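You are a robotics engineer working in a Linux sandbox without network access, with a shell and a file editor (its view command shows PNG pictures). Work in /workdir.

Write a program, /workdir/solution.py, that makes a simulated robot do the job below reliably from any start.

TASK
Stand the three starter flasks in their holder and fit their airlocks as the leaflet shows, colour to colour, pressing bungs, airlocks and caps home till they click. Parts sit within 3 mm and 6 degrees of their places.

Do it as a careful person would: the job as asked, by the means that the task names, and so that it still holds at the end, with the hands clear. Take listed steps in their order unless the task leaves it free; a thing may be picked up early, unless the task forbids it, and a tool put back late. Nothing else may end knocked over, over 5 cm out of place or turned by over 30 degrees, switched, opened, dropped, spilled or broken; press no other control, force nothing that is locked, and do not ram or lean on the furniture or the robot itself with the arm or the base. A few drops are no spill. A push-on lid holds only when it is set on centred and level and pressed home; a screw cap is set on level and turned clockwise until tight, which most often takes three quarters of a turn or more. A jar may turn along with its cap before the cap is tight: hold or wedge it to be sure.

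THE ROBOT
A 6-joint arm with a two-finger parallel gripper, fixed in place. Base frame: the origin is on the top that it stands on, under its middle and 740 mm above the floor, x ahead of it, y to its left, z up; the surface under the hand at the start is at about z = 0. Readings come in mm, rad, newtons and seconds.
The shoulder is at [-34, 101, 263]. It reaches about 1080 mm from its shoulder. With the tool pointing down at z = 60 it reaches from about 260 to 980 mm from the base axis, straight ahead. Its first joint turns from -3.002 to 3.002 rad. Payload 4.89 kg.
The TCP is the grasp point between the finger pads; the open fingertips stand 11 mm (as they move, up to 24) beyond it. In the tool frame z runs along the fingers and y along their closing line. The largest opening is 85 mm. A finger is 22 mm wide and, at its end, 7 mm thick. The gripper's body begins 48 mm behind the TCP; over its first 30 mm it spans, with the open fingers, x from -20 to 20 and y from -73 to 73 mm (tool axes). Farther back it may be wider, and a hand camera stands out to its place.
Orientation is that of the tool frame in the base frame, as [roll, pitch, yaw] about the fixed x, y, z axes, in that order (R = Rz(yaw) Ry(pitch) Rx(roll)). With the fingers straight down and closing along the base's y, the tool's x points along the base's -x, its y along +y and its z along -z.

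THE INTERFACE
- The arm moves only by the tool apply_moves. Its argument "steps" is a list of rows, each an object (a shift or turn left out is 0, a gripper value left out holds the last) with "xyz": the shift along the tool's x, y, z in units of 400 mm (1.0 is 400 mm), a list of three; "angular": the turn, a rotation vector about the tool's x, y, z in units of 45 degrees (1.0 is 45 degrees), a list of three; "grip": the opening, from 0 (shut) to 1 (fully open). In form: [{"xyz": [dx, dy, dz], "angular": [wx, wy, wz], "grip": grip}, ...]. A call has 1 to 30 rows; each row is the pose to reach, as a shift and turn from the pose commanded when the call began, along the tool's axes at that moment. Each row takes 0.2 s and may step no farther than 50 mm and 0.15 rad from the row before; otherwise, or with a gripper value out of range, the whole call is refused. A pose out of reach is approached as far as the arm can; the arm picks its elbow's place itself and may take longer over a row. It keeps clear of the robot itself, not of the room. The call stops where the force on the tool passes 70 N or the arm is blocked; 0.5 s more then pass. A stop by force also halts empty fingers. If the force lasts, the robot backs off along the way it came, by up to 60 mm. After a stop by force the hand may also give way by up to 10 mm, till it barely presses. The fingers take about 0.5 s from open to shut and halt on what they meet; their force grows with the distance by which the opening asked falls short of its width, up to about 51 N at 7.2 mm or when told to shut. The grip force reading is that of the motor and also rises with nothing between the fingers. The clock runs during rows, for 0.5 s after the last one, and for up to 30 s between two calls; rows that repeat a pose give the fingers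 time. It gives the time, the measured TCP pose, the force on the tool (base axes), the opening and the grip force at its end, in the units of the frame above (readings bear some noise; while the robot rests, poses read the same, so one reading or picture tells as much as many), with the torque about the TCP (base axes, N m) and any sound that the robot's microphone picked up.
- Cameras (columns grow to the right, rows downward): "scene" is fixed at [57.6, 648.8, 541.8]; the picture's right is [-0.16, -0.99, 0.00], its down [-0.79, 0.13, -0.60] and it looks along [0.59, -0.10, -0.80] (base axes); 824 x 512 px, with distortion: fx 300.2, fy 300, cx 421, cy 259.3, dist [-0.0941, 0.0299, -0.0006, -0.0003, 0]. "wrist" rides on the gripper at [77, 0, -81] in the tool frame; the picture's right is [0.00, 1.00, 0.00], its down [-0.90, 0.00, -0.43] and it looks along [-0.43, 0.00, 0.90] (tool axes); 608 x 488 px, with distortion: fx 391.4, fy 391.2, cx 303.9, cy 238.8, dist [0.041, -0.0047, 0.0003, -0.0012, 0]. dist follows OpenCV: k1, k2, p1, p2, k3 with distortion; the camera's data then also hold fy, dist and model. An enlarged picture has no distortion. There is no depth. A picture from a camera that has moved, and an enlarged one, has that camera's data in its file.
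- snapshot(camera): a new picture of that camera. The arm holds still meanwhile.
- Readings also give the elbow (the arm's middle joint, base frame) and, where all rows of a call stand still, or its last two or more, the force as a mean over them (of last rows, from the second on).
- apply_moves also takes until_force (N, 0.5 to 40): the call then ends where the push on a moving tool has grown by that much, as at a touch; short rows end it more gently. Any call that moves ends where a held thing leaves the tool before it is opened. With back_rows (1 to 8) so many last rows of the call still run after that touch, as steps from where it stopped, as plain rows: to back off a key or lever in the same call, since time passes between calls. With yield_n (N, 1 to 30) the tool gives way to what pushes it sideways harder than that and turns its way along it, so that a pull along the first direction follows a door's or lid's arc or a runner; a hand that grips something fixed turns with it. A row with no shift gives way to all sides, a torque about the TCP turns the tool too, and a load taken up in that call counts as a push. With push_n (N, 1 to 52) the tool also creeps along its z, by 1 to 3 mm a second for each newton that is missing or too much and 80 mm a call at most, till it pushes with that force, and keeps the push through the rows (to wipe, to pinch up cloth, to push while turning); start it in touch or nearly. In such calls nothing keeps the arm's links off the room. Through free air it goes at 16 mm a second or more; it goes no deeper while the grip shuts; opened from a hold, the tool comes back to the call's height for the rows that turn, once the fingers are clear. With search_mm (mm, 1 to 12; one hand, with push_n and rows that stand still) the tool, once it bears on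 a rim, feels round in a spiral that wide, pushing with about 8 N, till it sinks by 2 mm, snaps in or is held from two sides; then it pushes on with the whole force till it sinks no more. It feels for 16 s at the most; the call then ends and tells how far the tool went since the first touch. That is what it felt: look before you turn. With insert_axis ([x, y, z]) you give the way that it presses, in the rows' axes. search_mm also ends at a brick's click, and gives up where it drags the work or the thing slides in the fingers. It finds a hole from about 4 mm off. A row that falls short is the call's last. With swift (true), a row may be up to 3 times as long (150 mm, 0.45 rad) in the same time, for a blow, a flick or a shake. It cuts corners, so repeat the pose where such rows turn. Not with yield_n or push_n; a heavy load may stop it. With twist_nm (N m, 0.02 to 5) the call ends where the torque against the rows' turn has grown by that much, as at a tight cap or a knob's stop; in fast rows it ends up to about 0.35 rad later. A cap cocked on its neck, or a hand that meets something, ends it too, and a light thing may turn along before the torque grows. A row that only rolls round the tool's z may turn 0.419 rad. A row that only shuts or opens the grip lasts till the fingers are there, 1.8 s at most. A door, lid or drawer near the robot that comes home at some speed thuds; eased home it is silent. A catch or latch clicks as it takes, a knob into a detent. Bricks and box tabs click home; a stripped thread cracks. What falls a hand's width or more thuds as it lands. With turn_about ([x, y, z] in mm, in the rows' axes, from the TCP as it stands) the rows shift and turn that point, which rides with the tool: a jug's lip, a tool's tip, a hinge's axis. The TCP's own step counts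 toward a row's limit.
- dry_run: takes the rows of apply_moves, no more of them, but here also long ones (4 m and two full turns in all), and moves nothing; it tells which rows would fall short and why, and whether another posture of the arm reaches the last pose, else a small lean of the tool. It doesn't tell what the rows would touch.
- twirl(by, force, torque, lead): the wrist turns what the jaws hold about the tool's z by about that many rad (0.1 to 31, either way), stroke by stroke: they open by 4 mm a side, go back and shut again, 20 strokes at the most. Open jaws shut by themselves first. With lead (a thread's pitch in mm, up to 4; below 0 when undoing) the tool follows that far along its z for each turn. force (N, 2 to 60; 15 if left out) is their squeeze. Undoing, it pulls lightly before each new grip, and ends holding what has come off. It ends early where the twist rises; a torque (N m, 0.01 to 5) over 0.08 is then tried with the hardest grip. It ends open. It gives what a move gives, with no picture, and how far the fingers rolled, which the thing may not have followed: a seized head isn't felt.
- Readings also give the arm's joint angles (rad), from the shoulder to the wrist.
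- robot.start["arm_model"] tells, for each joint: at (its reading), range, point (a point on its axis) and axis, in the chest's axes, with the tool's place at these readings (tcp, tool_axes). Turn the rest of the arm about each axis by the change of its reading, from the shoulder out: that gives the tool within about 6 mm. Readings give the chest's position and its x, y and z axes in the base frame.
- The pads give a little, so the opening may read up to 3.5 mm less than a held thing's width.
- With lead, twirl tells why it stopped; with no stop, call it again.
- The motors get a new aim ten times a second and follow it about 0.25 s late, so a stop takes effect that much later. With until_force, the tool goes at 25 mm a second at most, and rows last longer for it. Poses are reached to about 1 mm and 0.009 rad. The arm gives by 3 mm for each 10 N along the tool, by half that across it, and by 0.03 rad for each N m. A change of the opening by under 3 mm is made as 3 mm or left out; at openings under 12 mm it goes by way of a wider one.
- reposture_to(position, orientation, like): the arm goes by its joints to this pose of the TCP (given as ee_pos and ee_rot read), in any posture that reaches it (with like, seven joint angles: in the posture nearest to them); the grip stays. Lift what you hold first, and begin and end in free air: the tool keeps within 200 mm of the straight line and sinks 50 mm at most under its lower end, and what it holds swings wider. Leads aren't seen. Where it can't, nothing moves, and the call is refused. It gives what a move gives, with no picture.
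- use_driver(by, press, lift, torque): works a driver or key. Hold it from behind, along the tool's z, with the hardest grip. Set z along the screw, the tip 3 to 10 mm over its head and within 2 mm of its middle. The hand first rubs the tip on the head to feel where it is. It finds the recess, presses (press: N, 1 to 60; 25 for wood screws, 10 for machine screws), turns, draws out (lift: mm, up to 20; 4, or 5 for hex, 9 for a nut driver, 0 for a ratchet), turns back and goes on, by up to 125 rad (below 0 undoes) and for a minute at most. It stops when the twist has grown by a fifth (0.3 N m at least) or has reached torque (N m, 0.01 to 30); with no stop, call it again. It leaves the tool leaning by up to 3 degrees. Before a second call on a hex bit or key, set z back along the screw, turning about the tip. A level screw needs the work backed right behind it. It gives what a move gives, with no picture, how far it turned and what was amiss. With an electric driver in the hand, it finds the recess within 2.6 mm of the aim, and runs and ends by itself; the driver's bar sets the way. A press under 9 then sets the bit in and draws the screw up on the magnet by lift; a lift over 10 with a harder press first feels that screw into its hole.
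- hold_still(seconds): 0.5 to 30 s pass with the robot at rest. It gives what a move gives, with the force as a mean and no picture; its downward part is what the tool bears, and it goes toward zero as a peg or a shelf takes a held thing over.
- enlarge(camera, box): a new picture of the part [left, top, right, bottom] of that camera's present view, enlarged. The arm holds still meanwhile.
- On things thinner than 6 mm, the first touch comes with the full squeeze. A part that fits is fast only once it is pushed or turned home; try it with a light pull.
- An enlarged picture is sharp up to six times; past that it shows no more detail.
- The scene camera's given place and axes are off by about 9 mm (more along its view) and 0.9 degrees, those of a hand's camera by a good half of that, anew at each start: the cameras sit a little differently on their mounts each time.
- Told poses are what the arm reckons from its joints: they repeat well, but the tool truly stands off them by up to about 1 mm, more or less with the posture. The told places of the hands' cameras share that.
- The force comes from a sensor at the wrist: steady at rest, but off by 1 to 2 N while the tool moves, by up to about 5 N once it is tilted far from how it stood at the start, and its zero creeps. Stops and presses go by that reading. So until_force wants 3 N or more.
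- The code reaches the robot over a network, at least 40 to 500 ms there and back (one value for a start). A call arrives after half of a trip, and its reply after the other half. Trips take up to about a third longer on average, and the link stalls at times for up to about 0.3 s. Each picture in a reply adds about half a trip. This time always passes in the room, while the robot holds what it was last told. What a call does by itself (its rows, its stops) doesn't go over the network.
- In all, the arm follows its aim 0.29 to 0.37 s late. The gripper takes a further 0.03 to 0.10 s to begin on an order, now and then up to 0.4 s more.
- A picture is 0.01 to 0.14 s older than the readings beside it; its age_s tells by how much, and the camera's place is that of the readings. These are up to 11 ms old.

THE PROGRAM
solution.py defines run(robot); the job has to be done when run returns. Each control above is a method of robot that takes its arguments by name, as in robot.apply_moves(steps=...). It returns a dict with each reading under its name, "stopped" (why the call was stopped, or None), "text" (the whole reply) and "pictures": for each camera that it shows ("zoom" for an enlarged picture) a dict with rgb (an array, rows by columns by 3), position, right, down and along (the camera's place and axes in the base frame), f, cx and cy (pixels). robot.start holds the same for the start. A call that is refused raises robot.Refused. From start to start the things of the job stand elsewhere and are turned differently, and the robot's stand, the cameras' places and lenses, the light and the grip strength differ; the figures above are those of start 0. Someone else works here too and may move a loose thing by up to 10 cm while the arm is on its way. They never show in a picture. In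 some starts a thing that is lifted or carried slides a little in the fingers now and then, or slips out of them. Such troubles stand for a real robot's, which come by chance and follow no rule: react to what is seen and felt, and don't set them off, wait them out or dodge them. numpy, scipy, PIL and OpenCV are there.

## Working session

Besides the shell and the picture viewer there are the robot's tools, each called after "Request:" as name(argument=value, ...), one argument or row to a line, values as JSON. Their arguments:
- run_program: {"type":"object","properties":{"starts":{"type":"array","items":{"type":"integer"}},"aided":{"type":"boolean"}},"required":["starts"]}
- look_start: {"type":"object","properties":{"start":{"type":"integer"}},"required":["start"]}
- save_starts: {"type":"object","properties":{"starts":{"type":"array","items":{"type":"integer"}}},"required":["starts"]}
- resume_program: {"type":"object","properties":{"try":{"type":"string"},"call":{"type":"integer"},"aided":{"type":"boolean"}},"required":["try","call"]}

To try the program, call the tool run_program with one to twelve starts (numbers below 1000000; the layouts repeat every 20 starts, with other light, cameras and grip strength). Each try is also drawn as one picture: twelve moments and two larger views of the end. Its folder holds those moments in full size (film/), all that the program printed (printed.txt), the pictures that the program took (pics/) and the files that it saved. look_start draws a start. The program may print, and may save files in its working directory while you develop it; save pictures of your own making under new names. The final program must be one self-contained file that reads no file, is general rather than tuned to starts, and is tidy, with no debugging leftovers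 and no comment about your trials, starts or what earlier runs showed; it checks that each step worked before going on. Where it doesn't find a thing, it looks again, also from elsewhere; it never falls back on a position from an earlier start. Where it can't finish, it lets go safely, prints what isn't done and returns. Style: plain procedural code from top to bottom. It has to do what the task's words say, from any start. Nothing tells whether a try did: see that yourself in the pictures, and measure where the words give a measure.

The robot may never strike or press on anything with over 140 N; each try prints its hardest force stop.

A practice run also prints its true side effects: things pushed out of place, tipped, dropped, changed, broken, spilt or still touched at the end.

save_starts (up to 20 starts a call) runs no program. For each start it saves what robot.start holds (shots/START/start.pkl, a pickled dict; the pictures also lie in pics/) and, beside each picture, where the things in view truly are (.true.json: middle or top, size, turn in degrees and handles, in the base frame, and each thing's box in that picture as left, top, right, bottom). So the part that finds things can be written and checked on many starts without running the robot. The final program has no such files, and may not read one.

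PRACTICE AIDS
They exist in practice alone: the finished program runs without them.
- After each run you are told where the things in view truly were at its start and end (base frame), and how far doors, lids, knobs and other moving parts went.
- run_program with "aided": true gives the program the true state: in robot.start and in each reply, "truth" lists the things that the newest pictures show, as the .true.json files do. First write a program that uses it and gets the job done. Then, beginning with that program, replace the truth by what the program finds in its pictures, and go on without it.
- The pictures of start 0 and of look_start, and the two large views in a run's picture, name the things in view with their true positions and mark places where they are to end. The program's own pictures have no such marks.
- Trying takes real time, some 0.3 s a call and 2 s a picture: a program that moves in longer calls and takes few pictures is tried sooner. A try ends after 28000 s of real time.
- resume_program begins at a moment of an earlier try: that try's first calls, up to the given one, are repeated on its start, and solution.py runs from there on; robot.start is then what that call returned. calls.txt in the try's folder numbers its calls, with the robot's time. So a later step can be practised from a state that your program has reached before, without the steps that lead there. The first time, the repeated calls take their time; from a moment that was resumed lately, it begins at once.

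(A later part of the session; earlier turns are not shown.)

```bash
cd /workdir; cat dev/p3_vision.py
```

```text
# ---------------------------------------------------------------- pictures

# How a face looks. The first four are told by their colour; "glass" may look like anything.
LOOKS = ("red", "yellow", "blue", "grey", "bare", "glass", "hidden")
GREY, BARE, GLASS, HIDDEN = range(3, 7)
TABLE_CHROMA = np.array([0.27, 0.30])
MOUNT_DOUBT = np.array([5, 5, 9, 0.012, 0.012, 0.012])  # how far the hand's camera may sit off its told pose


def prepare(raw, on_hand):
    """A picture without distortion, with its camera's data."""
    lens = np.array([[raw["f"], 0, raw["cx"]], [0, raw.get("fy", raw["f"]), raw["cy"]], [0, 0, 1]], float)
    size = raw["rgb"].shape[1::-1]
    u, v = cv2.initUndistortRectifyMap(lens, np.array(raw.get("dist", [0] * 5), float), None, lens, size, cv2.CV_32F)
    left, _, right = np.linalg.svd(np.array([raw["right"], raw["down"], raw["along"]], float))
    axes, place = left @ right, np.array(raw["position"], float)
    tool = axes.T @ S.camera_axes
    return {"rgb": cv2.remap(raw["rgb"].astype(np.float32), u, v, cv2.INTER_CUBIC, None, cv2.BORDER_REPLICATE),
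            "outside": (u < 1) | (v < 1) | (u > size[0] - 2) | (v > size[1] - 2),
            "f": lens.diagonal()[:2], "centre": lens[:2, 2], "place": place, "axes": axes,
            "hand": (place - tool @ S.camera_place, tool, S.width) if on_hand else None}


def chroma(pic):
    rgb = np.log(np.maximum(cv2.GaussianBlur(pic["rgb"], (0, 0), 0.7), 0) + 4)
    return rgb[..., :2] - rgb[..., 1:]


def classify(pic, cast):
    """Add, for each look, a map from 0 to 1 of where the picture shows it."""
    u, v = np.moveaxis(chroma(pic) - cast, -1, 0)
    light = cv2.GaussianBlur(pic["rgb"].max(-1), (0, 0), 0.7)
    lit = (light - 28) / 16
    margins = [np.minimum.reduce([(u - v - 0.3) / 0.2, (u - 0.35) / 0.2, lit]),
               np.minimum.reduce([(v - u - 0.3) / 0.2, (0.33 + 0.06 * v - u) / 0.08, lit]),
               np.minimum.reduce([(-u - v - 0.33) / 0.14, lit]),
               np.minimum.reduce([(0.35 - u - v) / 0.14, (0.11 + u + v) / 0.1, (0.2 - abs(u - v)) / 0.1, (light - 55) / 25])]
    pic["maps"] = np.stack([np.clip(m + 0.5, 0, 1) for m in margins], -1).astype(np.float32)
    pic["light"] = light
    return pic


def take_picture():
    """A new picture from the hand; its camera's pose also tells the tool's pose more finely than the readings."""
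    pic = prepare(S.robot.snapshot(camera="wrist")["pictures"]["wrist"], True)
    set_pose(*pic["hand"][:2])
    return classify(pic, S.cast)


def camera(pic):
    """The place of a picture's camera, and its right, down and along as rows."""
    if pic["hand"] is None:
        return pic["place"], pic["axes"]
    return pic["place"] + S.mount[:3] @ pic["axes"], turn(S.mount[3:]).T @ pic["axes"]


def pixels(pic, seen):
    """Where points that are given in the camera's axes show in the picture."""
    return pic["centre"] + pic["f"] * seen[..., :2] / np.maximum(seen[..., 2:], 8)


def project(pic, points):
    place, axes = camera(pic)
    return pixels(pic, (points - place) @ axes.T)


def at_height(pic, pixel, z):
    """The point at height z that shows at a pixel."""
    place, axes = camera(pic)
    ray = np.r_[(pixel - pic["centre"]) / pic["f"], 1] @ axes
    return place + ray * (z - place[2]) / min(ray[2], -1e-3)


def sample(image, points, outside=0):
    points = points.astype(np.float32)
    return cv2.remap(image, points[..., 0], points[..., 1], cv2.INTER_LINEAR, None, cv2.BORDER_CONSTANT, outside)


def corners(low, high):
    return np.array([(x, y, z) for x in (low[0], high[0]) for y in (low[1], high[1]) for z in (low[2], high[2])], float)


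def faces_of(thing):
    """The convex pieces of a thing as (points in its own axes, look)."""
    key = thing["kind"], thing["colour"]
    if key not in S.faces:
        if thing["kind"] == "holder":
            faces = [(circle(29.4, POCKET_FLOOR + 0.2, 48) + (pocket_x(c), 0, 0), c) for c in COLOURS]
            faces += [(corners((-36, -67, HOLDER_TOP), (36, -49, HOLDER_TOP)) + (pocket_x(c), 0, 0), c) for c in COLOURS]
            faces += [(corners((164, -17, 0), (188, 17, 8)) * (side, 1, 1), "glass") for side in (-1, 1)]
        elif thing["kind"] == "stand":
            faces = [(corners(STAND_SIZE * (-0.5, -0.5, 0), STAND_SIZE * (0.5, 0.5, 1)), "bare")]
        elif thing["kind"] == "leaflet":
            sheet = corners((-LEAFLET_WIDTH / 2, 0, 0), (LEAFLET_WIDTH / 2, 0, LEAFLET_LENGTH))
            faces = [(sheet @ turn([-LEAFLET_LEAN, 0, 0]).T, "grey")]
        else:
            faces = [(np.vstack([circle(r0, h0, 40), circle(r1, h1, 40)]), thing["colour"] if look == "colour" else look)
                     for h0, r0, h1, r1, look in CONES[thing["kind"]]]
        S.faces[key] = [(points, LOOKS.index(look)) for points, look in faces]
    return S.faces[key]


def fill(image, outline, value):
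    cv2.fillConvexPoly(image, np.round(np.clip(outline, -2e4, 2e4) * 16).astype(np.int32), value, cv2.LINE_8, 4)


def hull_order(points):
    return cv2.convexHull(points.astype(np.float32), returnPoints=False)[:, 0]


def hand_mask(pic):
    """Where a picture shows nothing, or the robot's own fingers."""
    mask = pic["outside"].astype(np.uint8)
    if pic["hand"] is not None:
        p, R, width = pic["hand"]
        y, z, slack = width / 2, fingertip(width), S.mount_slack
        pad = np.vstack([corners((-11 - slack, y - slack, z - 39), (11 + slack, y + 7 + slack, z + slack / 2)),
                         corners((-8 - slack, y, z - 39), (8 + slack, y + 14 + slack, z - 10))])
        link = np.vstack([corners((-12 - slack, y + 4, z - 42), (12 + slack, y + 15 + slack, z - 34)),
                          corners((-15 - slack, y + 10, z - 58), (15 + slack, y + 30 + slack, z - 46)),
                          corners((-19 - slack, y / 2 + 4, -56), (19 + slack, y / 2 + 20, -50))])
        for piece in (pad, link):
            for side in (-1, 1):
                outline = project(pic, p + (piece * (1, side, 1)) @ R.T)
                fill(mask, outline[hull_order(outline)], 1)
    return mask > 0


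def outlines(pic, things):
    """The things' faces in a picture, farthest first, as (thing, look, outline in pixels, outline in space)."""
    place, axes = camera(pic)
    size = np.array(pic["outside"].shape[::-1])
    found = []
    for thing in things:
        squash = min(S.width / 39, 1) if thing is S.held and thing["kind"] == "bung" else 1
        for points, look in faces_of(thing):
            points = to_world(thing, points * (1, squash, 1))
            seen = (points - place) @ axes.T
            flat = pixels(pic, seen)
            if seen[:, 2].max() > 20 and np.all(flat.max(0) > 0) and np.all(flat.min(0) < size):
                order = hull_order(flat)
                depth = np.linalg.norm(points.mean(0) - place) + 1e4 * (thing["kind"] not in CONES)
                found.append((depth, thing, look, flat[order], points[order]))
    return [face[1:] for face in sorted(found, key=lambda face: -face[0])]


def draw(pic, things):
    """The picture as it is expected: the number of the face at each pixel, the faces, and each number's look."""
    faces = outlines(pic, things)
    numbers = np.zeros(pic["outside"].shape, np.uint8)
    for number, (_, _, outline, _) in enumerate(faces, 1):
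        fill(numbers, outline, number)
    numbers[hand_mask(pic)] = len(faces) + 1
    return numbers, faces, np.array([BARE] + [face[1] for face in faces] + [HIDDEN])


# ---------------------------------------------------------------- measuring by edges

def find_edges(pic, drawing, things, reach):
    """Points on the things' expected edges, the edges' normals, and how far out along these they really show."""
    numbers, faces, looks = drawing
    ours = np.array([False] + [any(face[0] is thing for thing in things) for face in faces] + [False])

    def number_at(points):
        return cv2.remap(numbers, points[None].astype(np.float32), None, cv2.INTER_NEAREST, None,
                         cv2.BORDER_CONSTANT, len(faces) + 1)[0]

    found = []
    for number in np.flatnonzero(ours):
        _, look, outline, points = faces[number - 1]
        sides = np.roll(outline, -1, 0) - outline
        ends = np.cumsum(np.linalg.norm(sides, axis=1))
        if ends[-1] < 8:
            continue
        steps = np.arange(0.5, ends[-1], max(2.5, ends[-1] / 150))
        side = np.searchsorted(ends, steps)
        share = (ends[side] - steps) / np.linalg.norm(sides[side], axis=1)
        points = share[:, None] * points[side] + (1 - share[:, None]) * np.roll(points, -1, 0)[side]
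        flat, normal = project(pic, points), unit(sides[side] @ [[0, -1], [1, 0]])
        beyond = number_at(flat + 2.2 * normal)
        keep = number_at(flat - 0.8 * normal) == number
        keep &= (looks[beyond] != look) | ((look == GREY) & ~ours[beyond])
        keep &= (look < BARE) | (ours[beyond] & (looks[beyond] < BARE))
        for distance in (2.2, 3 + reach, -3 - reach):
            keep &= looks[number_at(flat + distance * normal)] != HIDDEN
        found.append((points[keep], normal[keep], np.full(keep.sum(), look), looks[beyond][keep]))
    if sum(len(face[0]) for face in found) < 6:
        return np.zeros((0, 3)), np.zeros((0, 2)), np.zeros(0)
    points, normal, inner, outer = (np.concatenate(column) for column in zip(*found))

    sign = (inner[:, None] == np.arange(4)).astype(float) - (outer[:, None] == np.arange(4))
    return locate_edges(pic, pic["maps"], sign, (inner == GREY) & (outer >= GREY), points, normal, reach)


def finger_edges(pic, reach):
    """The same for the far sides and the ends of the finger pads."""
    p, R, width = pic["hand"]
    y, z = width / 2, fingertip(width)
    points, normals = [], []
    for side in (-1, 1):
        middle = project(pic, p + R @ (0, side * y, z - 15))
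        for a, b in (((-11, side * y, z - 30), (-11, side * y, z - 7)), ((-5, side * y, z), (5, side * y, z))):
            points.append(p + np.linspace(a, b, 10) @ R.T)
            first, last = project(pic, points[-1][[0, -1]])
            normal = unit((last - first) @ [[0, -1], [1, 0]])
            normals += [normal * np.sign(normal @ (first - middle))] * 10
    dark = np.clip(3 - 4 * pic["light"] / np.median(pic["light"]), 0, 1)
    return locate_edges(pic, dark, np.ones((40, 1)), np.zeros(40, bool), np.vstack(points), np.array(normals), reach)


def locate_edges(pic, maps, sign, pale, points, normal, reach):
    """Search along each normal for the step down in a signed sum of maps; at pale points any contrast counts too."""
    flat = project(pic, points)
    along = np.arange(-reach - 3, reach + 3.1, 0.5)

    def steps_in(image):
        profile = sample(image, flat[:, None] + along[:, None] * normal[:, None])
        total = np.cumsum(profile.reshape(len(flat), len(along), -1), 1)
        return (2 * total[:, 6:-6] - total[:, :-12] - total[:, 12:]) / 6

    step = np.sum(steps_in(maps) * sign[:, None], -1)
    contrast = np.linalg.norm(steps_in(pic["rgb"]), axis=-1) / (sample(pic["light"], flat[None]).T + 20)
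    step[pale] = 0.2 * step[pale] + 0.9 * (contrast / (contrast + 0.12))[pale]
    best = np.argmax(step * (1 - 0.3 * (along[6:-6] / reach) ** 2), 1)
    offset = along[6:-6][best] + 0.25

    # The edge lies where the colour is half way between those on its two sides.
    rgb = sample(pic["rgb"], flat[:, None] + (offset[:, None] + np.arange(-3, 3.1, 0.5))[..., None] * normal[:, None])
    inside, outside = rgb[:, :3].mean(1, keepdims=True), rgb[:, -3:].mean(1, keepdims=True)
    mix = np.sum((rgb - outside) * (inside - outside), -1) / (np.sum((inside - outside) ** 2, -1) + 1)
    fine = 0.5 * np.clip(mix[:, 2:-2], -0.2, 1.2).sum(1) - 2.25
    keep = step[np.arange(len(best)), best] > 0.35
    return points[keep], normal[keep], (offset + np.clip(fine, -1.5, 1.5))[keep]


def freedom(things, pivot, frame, shifts, turns):
    """Things that move as one: by about these shifts along a frame's axes, and these turns about them at a pivot."""
    return {"things": things, "pivot": np.array(pivot, float), "frame": frame,
            "spread": np.r_[np.broadcast_to(shifts, 3), np.broadcast_to(turns, 3)] + 1e-6}


def adjust(pics, groups, reaches=(10, 5, 3, 2), calibrate=False):
    """Move the groups, and the camera on its mount if asked, till their edges fit; gives each one's fitting points.

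    The fingers' edges help with the camera only once it is nearly right, since they are so close to it."""
    spread = np.concatenate([group["spread"] for group in groups] + [calibrate * MOUNT_DOUBT + 1e-6])
    moved = np.r_[np.zeros(6 * len(groups)), calibrate * S.mount]
    others = [thing for thing in known_things() if not any(thing is t for g in groups for t in g["things"])]
    fitting = np.zeros(len(groups), int)
    for reach in reaches:
        rows, offsets, weights, owners = [], [], [], []
        for pic in pics:
            place, axes = camera(pic)
            drawing = draw(pic, others + [thing for group in groups for thing in group["things"]])
            edges = [find_edges(pic, drawing, group["things"], reach) for group in groups]
            if calibrate and reach < 7:
                edges.append(finger_edges(pic, 2 * reach))
            for i, (points, normal, offset) in enumerate(edges):
                seen = (points - place) @ axes.T
                normal = normal * pic["f"] / seen[:, 2:]
                slope = np.c_[normal, -np.sum(normal * seen[:, :2], 1) / seen[:, 2]]
                row = np.zeros((len(points), len(spread)))
                if i < len(groups):
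                    lever, frame = points - groups[i]["pivot"], groups[i]["frame"]
                    row[:, 6 * i:6 * i + 6] = np.c_[slope @ axes @ frame, np.cross(lever, slope @ axes) @ frame]
                row[:, -6:] = -np.c_[slope, np.cross(seen, slope)]
                rows.append(row * spread)
                offsets.append(offset)
                weights.append(np.full(len(points), 4 / (1 + len(points) / 40)))
                owners.append(np.full(len(points), i))
        rows, offsets, weights, owners = (np.concatenate(column) for column in (rows, offsets, weights, owners))
        misfit = 0 * offsets
        for tolerance in np.geomspace(reach, max(0.7, reach / 5), 6):
            weighted = rows.T * weights / (1 + (misfit / tolerance) ** 2) ** 2
            step = np.linalg.solve(weighted @ rows + np.eye(len(spread)), weighted @ offsets - moved / spread)
            misfit = offsets - rows @ step
        step *= spread
        moved += step
        for i, group in enumerate(groups):
            shift, twist = group["frame"] @ step[6 * i:6 * i + 3], turn(group["frame"] @ step[6 * i + 3:6 * i + 6])
            for thing in group["things"]:
                thing["o"] = group["pivot"] + shift + twist @ (thing["o"] - group["pivot"])
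                thing["R"] = twist @ thing["R"]
            group["pivot"] = group["pivot"] + shift
            fitting[i] = np.sum(abs(misfit[owners == i]) < 1.2)
        if calibrate:
            S.mount = moved[-6:].copy()
    return fitting


def find_circles(pic, pose, circles, contrast):
    """How well and how far off a pose's axis these circles fit best: (radius, height, 1 for an edge or -1 for none)."""
    shifts = grid_of((-5.4, -5.4), (5.5, 5.5), 0, 0.2).reshape(-1, 1, 3)
    rgb, fits = cv2.GaussianBlur(pic["rgb"], (0, 0), 1.2), 0
    for radius, height, sign in circles:
        inside, outside = (sample(rgb, project(pic, to_world(pose, shifts + circle(radius + step, height, 72))))
                           for step in (-0.35, 0.35))
        fits = fits + sign * np.tanh(np.linalg.norm(inside - outside, axis=-1) / contrast).mean(1)
    return fits.max(), pose["R"] @ shifts[fits.argmax(), 0]


# ---------------------------------------------------------------- finding things

def top_view(pics, images, grid):
    """The mean of the pictures' images at the points of a grid in space; 0 where none of them sees."""
    total, count = 0, 0
    for pic, image in zip(pics, images):
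        flat = project(pic, grid)
        seen = 1 - sample(hand_mask(pic).astype(np.float32), flat, 1)[..., None]
        total, count = total + seen * sample(image, flat).reshape(*grid.shape[:2], -1), count + seen
    return (total / np.maximum(count, 1)).astype(np.float32)


def best_match(view, grid, pattern, radius, yaws):
    """The place and turn at which a pattern fits all layers of a top view best, and how well."""
    cell = np.linalg.norm(grid[1, 0] - grid[0, 0])
    x, y = np.mgrid[-int(radius / cell):int(radius / cell) + 1, -int(radius / cell):int(radius / cell) + 1] * cell
    best = (-np.inf,)
    for yaw in yaws:
        weights = pattern(x * np.cos(yaw) + y * np.sin(yaw), y * np.cos(yaw) - x * np.sin(yaw))
        fits = [cv2.filter2D(view[..., i], -1, w.astype(np.float32), borderType=cv2.BORDER_CONSTANT)
                for i, w in enumerate(weights)]
        fit = np.prod(np.maximum(fits, 0.02), 0) ** (1 / len(fits))
        if fit.max() > best[0]:
            best = fit.max(), grid[np.unravel_index(fit.argmax(), fit.shape)] * (1, 1, 0), yaw
    return best


def share(region):
    return region / max(region.sum(), 1)


def holder_pattern(x, y):
    weights = []
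    for colour in COLOURS:
        radius, along = np.hypot(x - pocket_x(colour), y), abs(x - pocket_x(colour))
        label = (along < 36) & (abs(y + 58) < 9)
        around = ((radius > 35) & (radius < 44)) | ((along < 50) & (abs(y + 79) < 6)) | ((abs(along - 50) < 7) & (abs(y + 58) < 9))
        weights.append((share(radius < 29) + share(label) - 2 * share(around)) / 2)
    return weights


def grid_of(low, high, z, cell):
    x, y = np.mgrid[low[0]:high[0]:cell, low[1]:high[1]:cell]
    return np.stack([x, y, 0 * x + z], -1)


def find_holder(pics, low=(-500, -1100), high=(1150, 1100), cell=6.0):
    grid = grid_of(low, high, 13, cell)
    tints = [np.clip(chroma(pic) @ [[1, -1.6, -0.9], [-1, 1, -0.9]] + (0, 0.1, 0), 0, 1) for pic in pics]
    view = top_view(pics, [tint.astype(np.float32) for tint in tints], grid)
    fit, place, yaw = best_match(view, grid, holder_pattern, 180, np.radians(np.arange(0, 360, 3)))
    return fit, new_thing("holder", None, place, turn(yaw * UP))


def stand_pattern(x, y):
    holes = [np.hypot(x - place, y) for place in (-66, 0, 66)]
    body, around = (abs(x) < 90) & (abs(y) < 26), (abs(x) < 105) & (abs(y) < 41)
    return [share((r > 8) & (r < 14)) - share(r < 4.5) for r in holes] + [2 * share(body) - 2 * share(around & ~body)]


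def leaflet_pattern(x, y):
    sheet = (abs(x) < LEAFLET_WIDTH / 2) & (y > 0) & (y < 45)
    before = (abs(x) < LEAFLET_WIDTH / 2) & (y < 0) & (y > -25)
    beside = (abs(abs(x) - LEAFLET_WIDTH / 2 - 20) < 20) & (y > 0) & (y < 45)
    return [share(sheet) - 0.7 * share(before) - 0.3 * share(beside)]


def find_fixtures(pics):
    """Find the leaflet and the airlock stand, which the hand has to keep clear of."""
    wood = [np.clip(np.log((pic["light"] + 1) / cv2.blur(pic["light"] + 1, (99, 99))), -0.7, 0.3)
            * (1 - pic["maps"].max(-1)) for pic in pics]
    searches = [("leaflet", 3, 5.0, [pic["maps"][..., GREY] for pic in pics], leaflet_pattern, 260, range(-30, 31, 2)),
                ("stand", STAND_SIZE[2], 2.5, [np.dstack([light] * 4) for light in wood], stand_pattern, 115, range(-90, 90, 3))]
    S.fixtures = []
    for kind, z, cell, images, pattern, radius, turns in searches:
        grid = to_world(S.holder, grid_of(*WORK_AREA, z, cell))
        fit, place, angle = best_match(top_view(pics, images, grid), grid, pattern, radius, np.radians(turns))
        if fit > 0.2:
            S.fixtures.append(new_thing(kind, None, place, turn((yaw_of(S.holder) + angle) * UP)))
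            if kind == "leaflet":
                adjust(pics, [on_table(S.fixtures[-1])], (14, 8, 4))


def on_table(thing, shift=12):
    return freedom([thing], thing["o"], np.eye(3), (shift, shift, 0), (0, 0, 0.1 * (thing["kind"] not in CONES)))


def at_rest(thing):
    """The ways in which a loose part may stand off its present pose."""
    axis = axis_of(thing)
    if abs(axis[2]) > 0.95 and (thing["kind"] == "airlock" or thing["kind"] == "flask" and thing["o"][2] > 3):
        return freedom([thing], middle_of(thing), np.eye(3), (12, 12, 3), (0.08, 0.08, 0))
    if abs(axis[2]) > 0.95:
        return on_table(thing)
    along = unit(axis * (1, 1, 0))
    tipped = thing["kind"] == "airlock" and not thing.get("flat")
    return freedom([thing], middle_of(thing), np.stack([along, np.cross(UP, along), UP], 1),
                   (12, 12, 6 * tipped), (0, 0.25 * tipped, 0.25))


def backdrop(pic, thing):
    """For each look: where a picture speaks for or against a thing, where else it shows the look, and what is open."""
    numbers, faces, looks = draw(pic, [other for other in known_things() if other is not thing])
    covering = np.array([False] + [face[0]["kind"] in CONES for face in faces] + [True])[numbers]
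    layers = {}
    for look in {look for _, look in faces_of(thing) if look < BARE}:
        taken = cv2.dilate((covering | (looks[numbers] == look) | (looks[numbers] == GLASS)).astype(np.uint8),
                           np.ones((3, 3))) > 0
        shown = pic["maps"][..., look]
        lettering = cv2.dilate(pic["maps"][..., GREY], np.ones((2, 2))) if thing["kind"] == "flask" else 0
        against = np.where(covering, 0, np.maximum(1 - shown - lettering, 0))
        against = against * (0.55 if thing["kind"] == "bell" else 1)  # its shaded side takes on the table's colour
        layers[look] = np.dstack([np.where(taken, 0, shown), against]).astype(np.float32)
    return layers


def match(pic, layers, thing, search):
    """How like a thing the picture is at the best shift within a search range, how much of it shows, and that shift."""
    faces = outlines(pic, [thing])
    if not faces:
        return 0, 0, np.zeros(2)
    every = np.vstack([face[2] for face in faces])
    low, high = np.floor(every.min(0)) - 10, np.ceil(every.max(0)) + 10
    if max(high - low) > 700:
        return 0, 0, np.zeros(2)
    expected = np.full((high - low).astype(int)[::-1], BARE, np.uint8)
    for _, look, outline, _ in faces:
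        fill(expected, outline - low, look)
    move = np.array([[1, 0, search - low[0]], [0, 1, search - low[1]]], float)
    fits, amounts = [], []
    for look, layer in layers.items():
        region = (expected == look).astype(np.uint8)
        rim = (cv2.dilate(region, np.ones((9, 9))) > cv2.dilate(region, np.ones((3, 3)))) & (expected != GLASS)
        patch = cv2.warpAffine(layer, move, tuple((high - low).astype(int) + 2 * search), flags=cv2.INTER_NEAREST)
        pro, contra, stray = (cv2.matchTemplate(patch[..., i], share(part).astype(np.float32), cv2.TM_CCORR)
                              for i, part in ((0, region), (1, region), (0, rim)))
        amounts.append(pro + contra)
        fits.append((pro - contra) / np.maximum(pro + contra, 0.4) - stray)
    fit = np.mean(fits, 0)
    at = np.unravel_index(fit.argmax(), fit.shape)
    return fit[at], np.mean(amounts, 0)[at], np.array(at[::-1]) - search


def hole_mismatch(pic, thing):
    """1 where a bung's top shows no hole or a cap's top shows one, else 0."""
    top = length_of(thing)
    if thing["kind"] not in ("bung", "cap") or angle_between(camera(pic)[0] - thing["o"], axis_of(thing)) > 0.9:
        return 0
    inner, outer = (sample(pic["light"], project(pic, to_world(thing, circle(r, top - 1, 12)))[None]) for r in (2.5, 12))
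    return float((np.percentile(inner, 30) < 0.72 * np.median(outer)) != (thing["kind"] == "bung"))


def tell_ends(pic, part):
    """A bell or a cap looks much the same either way round, but its hollow end is unevenly dark inside the rim."""
    toward = unit(camera(pic)[0] - middle_of(part)) @ axis_of(part)
    if part["kind"] in ("bell", "cap") and abs(toward) > 0.6:
        radii = OUTLINE[part["kind"]][1][0] - np.arange(0, 10.1, 0.5)
        rings = project(pic, to_world(part, [circle(r, length_of(part) * (toward > 0), 24) for r in radii]))
        light, hidden = sample(pic["light"], rings) + 1, sample(hand_mask(pic).astype(np.float32), rings, 1)
        darkest, lightest = np.percentile(light[8:], (10, 90))
        rim = light[3 * (part["kind"] == "cap"):7].max(0)
        evenness = max(np.median(light[7:16].min(0) / rim), darkest / lightest + 0.06)
        if hidden.mean() < 0.1 and (evenness < 0.86 if toward > 0 else evenness > 0.89):
            part.update(turned_round(part))


def likeness(pics, thing, backdrops=None):
    """How like a thing at its pose the pictures are, from -1 to 1, and how many full views of it they amount to."""
    total, amount = 0, 0
    for pic, layers in zip(pics, backdrops or [backdrop(pic, thing) for pic in pics]):
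        fit, shown, _ = match(pic, layers, thing, 2)
        total, amount = total + shown * (fit - 0.5 * hole_mismatch(pic, thing)), amount + shown
    return total / max(amount, 0.3), amount


def colour_shown(pic, part):
    """How much of what should be in sight of a part shows its colours, from 0 to 1; 1 if next to nothing is in sight."""
    numbers, faces, looks = draw(pic, known_things())
    own = np.array([False] + [face[0] is part and face[1] < BARE for face in faces] + [False])[numbers]
    own = cv2.erode(own.astype(np.uint8), np.ones((3, 3))) > 0
    return pic["maps"][own, looks[numbers[own]]].mean() if own.sum() > 150 else 1.0


def resting_poses(kind, place, fallen):
    """The ways in which a part may rest near a place: (its axis, the height of its lower end's middle)."""
    grounds = [0, POCKET_FLOOR + 2, HOLDER_TOP] if distance_to(S.holder, place * (1, 1, 0)) < 25 else [0]
    lying = [(lying_axis(kind, level(yaw)), LYING[kind][1]) for yaw in np.arange(24) * np.pi / 12]
    if kind == "airlock":
        poses = lying + [(-UP, 94)] * fallen
        if any(thing["kind"] == "stand" and distance_to(thing, place) < 25 for thing in S.fixtures):
            poses.append((UP, 8))
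    else:
        poses = [(UP, 0)] + (lying + [(-UP, 32)] * (kind == "bung")) * fallen
    return [(axis, z + ground) for axis, z in poses for ground in (grounds if fallen or kind in ("flask", "airlock") else [0])]


def find_part(pics, thing, near=None, fallen=False):
    """Look for a part in the pictures, everywhere or near a place; True if it was found, and then it has its pose."""
    kind = thing["kind"]
    mark = {"flask": 69, "bung": 24, "airlock": 42, "bell": 24, "cap": 8}[kind]  # the height of its coloured middle
    look = GREY if kind == "bell" else LOOKS.index(thing["colour"])
    backdrops = [backdrop(pic, thing) for pic in pics]
    guesses = []
    for pic, layers in zip(pics, backdrops):
        blobs = cv2.morphologyEx((layers[look][..., 0] > 0.5).astype(np.uint8), cv2.MORPH_OPEN, np.ones((2, 2)))
        _, _, stats, centres = cv2.connectedComponentsWithStats(cv2.dilate(blobs, np.ones((3, 3))))
        for (_, _, width, height, area), centre in zip(stats[1:], centres[1:]):
            place = at_height(pic, centre, mark if kind == "flask" else 20)
            scale = pic["f"][0] / np.linalg.norm(place - camera(pic)[0])
            if not 120 < area / scale ** 2 < 15000 or not is_on_bench(place, fallen):
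                continue
            if near is not None and np.linalg.norm((place - near)[:2]) > 190:
                continue
            found = []
            for axis, z in resting_poses(kind, place, fallen):
                guess = dict(thing, R=align(UP, axis), flat=False)
                guess["o"] = at_height(pic, centre, z + mark * axis[2]) - mark * axis
                search = int(max(width, height) / 2 + (20 if kind == "flask" else 4) * scale)
                fit, _, shift = match(pic, layers, guess, min(search, 90))
                guess["o"] = at_height(pic, centre + shift, z + mark * axis[2]) - mark * axis
                found.append((fit - 0.5 * hole_mismatch(pic, guess), guess))
            guesses += [(fit, guess) for fit, guess in sorted(found, key=lambda g: -g[0])[:3]
                        if fit > 0.05 and is_on_bench(middle_of(guess), fallen)]
    guesses = [guess for _, guess in sorted(guesses, key=lambda g: -g[0])[:24]]
    guesses.sort(key=lambda guess: -weigh(*likeness(pics, guess, backdrops)))
    best, before = (0.25, None), dict(thing)
    for guess in guesses[:3]:
        thing.update(guess)
        adjust(pics, [at_rest(thing)], (8, 4, 2))
        best = max(best, (weigh(*likeness(pics, thing, backdrops)), dict(thing)), key=lambda b: b[0])
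    thing.update(best[1] or before)
    if best[1] is not None:
        thing["state"] = "loose"
        level_out(pics, thing)
    return best[1] is not None


def weigh(fit, amount):
    return fit * amount / (amount + 0.3)


def level_out(pics, thing):
    """An airlock that all but lies flat on the table does lie flat."""
    if thing["kind"] == "airlock" and abs(axis_of(thing)[2]) < 0.1 and on_axis(thing, 64)[2] < 19.5:
        middle, axis = on_axis(thing, 64), unit(axis_of(thing) * (1, 1, 0))
        thing.update(o=np.r_[middle[:2], 17] - 64 * axis, R=align(UP, axis), flat=True)
        adjust(pics, [at_rest(thing)], (3, 2))
```

```bash
cd /workdir; cat runs/111_start1209/printed.txt; grep -v "^ *move\|^  " runs/111_start1209/full.txt | cut -c1-200 | head -150
```

```text
blue bung: it was not found
blue bung: it was not found
blue bung: it was not found
blue flask: it slipped from the fingers
blue bung: it was not found
blue bung: it was not found
blue bung: it was not found
blue bung: it was not found
blue bung: it was not found
blue bung: it was not found
blue bung: it was not found
bell: it is not to be seen in its place
bell: there is no room to take it
bell: there is no room to take it
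bell: there is no room to take it
bell: the fingers did not take it
bell: the fingers did not take it
red cap: the arm was stopped on its way (stopped in row 11: the held thing left the tool; the commanded pose is now the measured one)
red cap: it was not found
red cap: it was not found
red cap: it was not found
red cap: it was not found
red cap: it was not found
red cap: it was not found
red cap: it was not found
red cap: it was not found
red cap: it was not found
END red tilt 0 [6.0, 146.0] centre in holder [-0.3 -1.2 76. ] est [ 1.4 -0.5 76.1]
END yellow tilt 5 [5.0, 152.0] centre in holder [ 1.7  1.8 79. ] est [ 3.3  2.5 78.4]
END blue tilt 0 [6.0, 146.0] centre in holder [-1.3  0.9 76. ] est [ 0.2  1.9 75.8]
cpu 171
Not done: blue bung, blue airlock, yellow bell, blue bell, red cap, yellow cap, blue cap
The yellow flask leans by 4.7 degrees in its pocket; its middle is 4.8 mm off its place.
survey [ 858.8 -257.9    0. ] [1.3 4.5 0.6] [0.2 0.3 0.3] ['leaflet', 'stand'] lost ['blue bung']
== fit red flask red call 104 t 199.3 cpu 65
== fit yellow flask yellow call 123 t 239.9 cpu 69
== fit blue flask blue call 143 t 282.4 cpu 73
== fit blue flask blue call 154 t 305.3 cpu 79
== fit red bung red call 171 t 342.5 cpu 83
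== fit yellow bung yellow call 188 t 369.6 cpu 85
== fit blue bung blue call 206 t 396.0 cpu 87
== fit red airlock red call 354 t 627.1 cpu 119
== fit yellow airlock yellow call 377 t 672.0 cpu 122
== fit bell red call 395 t 703.5 cpu 125
== fit bell yellow call 444 t 767.7 cpu 128
== aside bell blue call 480 t 827.9 cpu 136
== fit bell yellow call 507 t 874.9 cpu 143
== aside bell yellow call 546 t 940.9 cpu 152
== fit red cap red call 577 t 994.9 cpu 159
END red tilt 0 [6.0, 146.0] centre in holder [-0.3 -1.2 76. ] est [ 1.4 -0.5 76.1]
END yellow tilt 5 [5.0, 152.0] centre in holder [ 1.7  1.8 79. ] est [ 3.3  2.5 78.4]
END blue tilt 0 [6.0, 146.0] centre in holder [-1.3  0.9 76. ] est [ 0.2  1.9 75.8]
cpu 171
```

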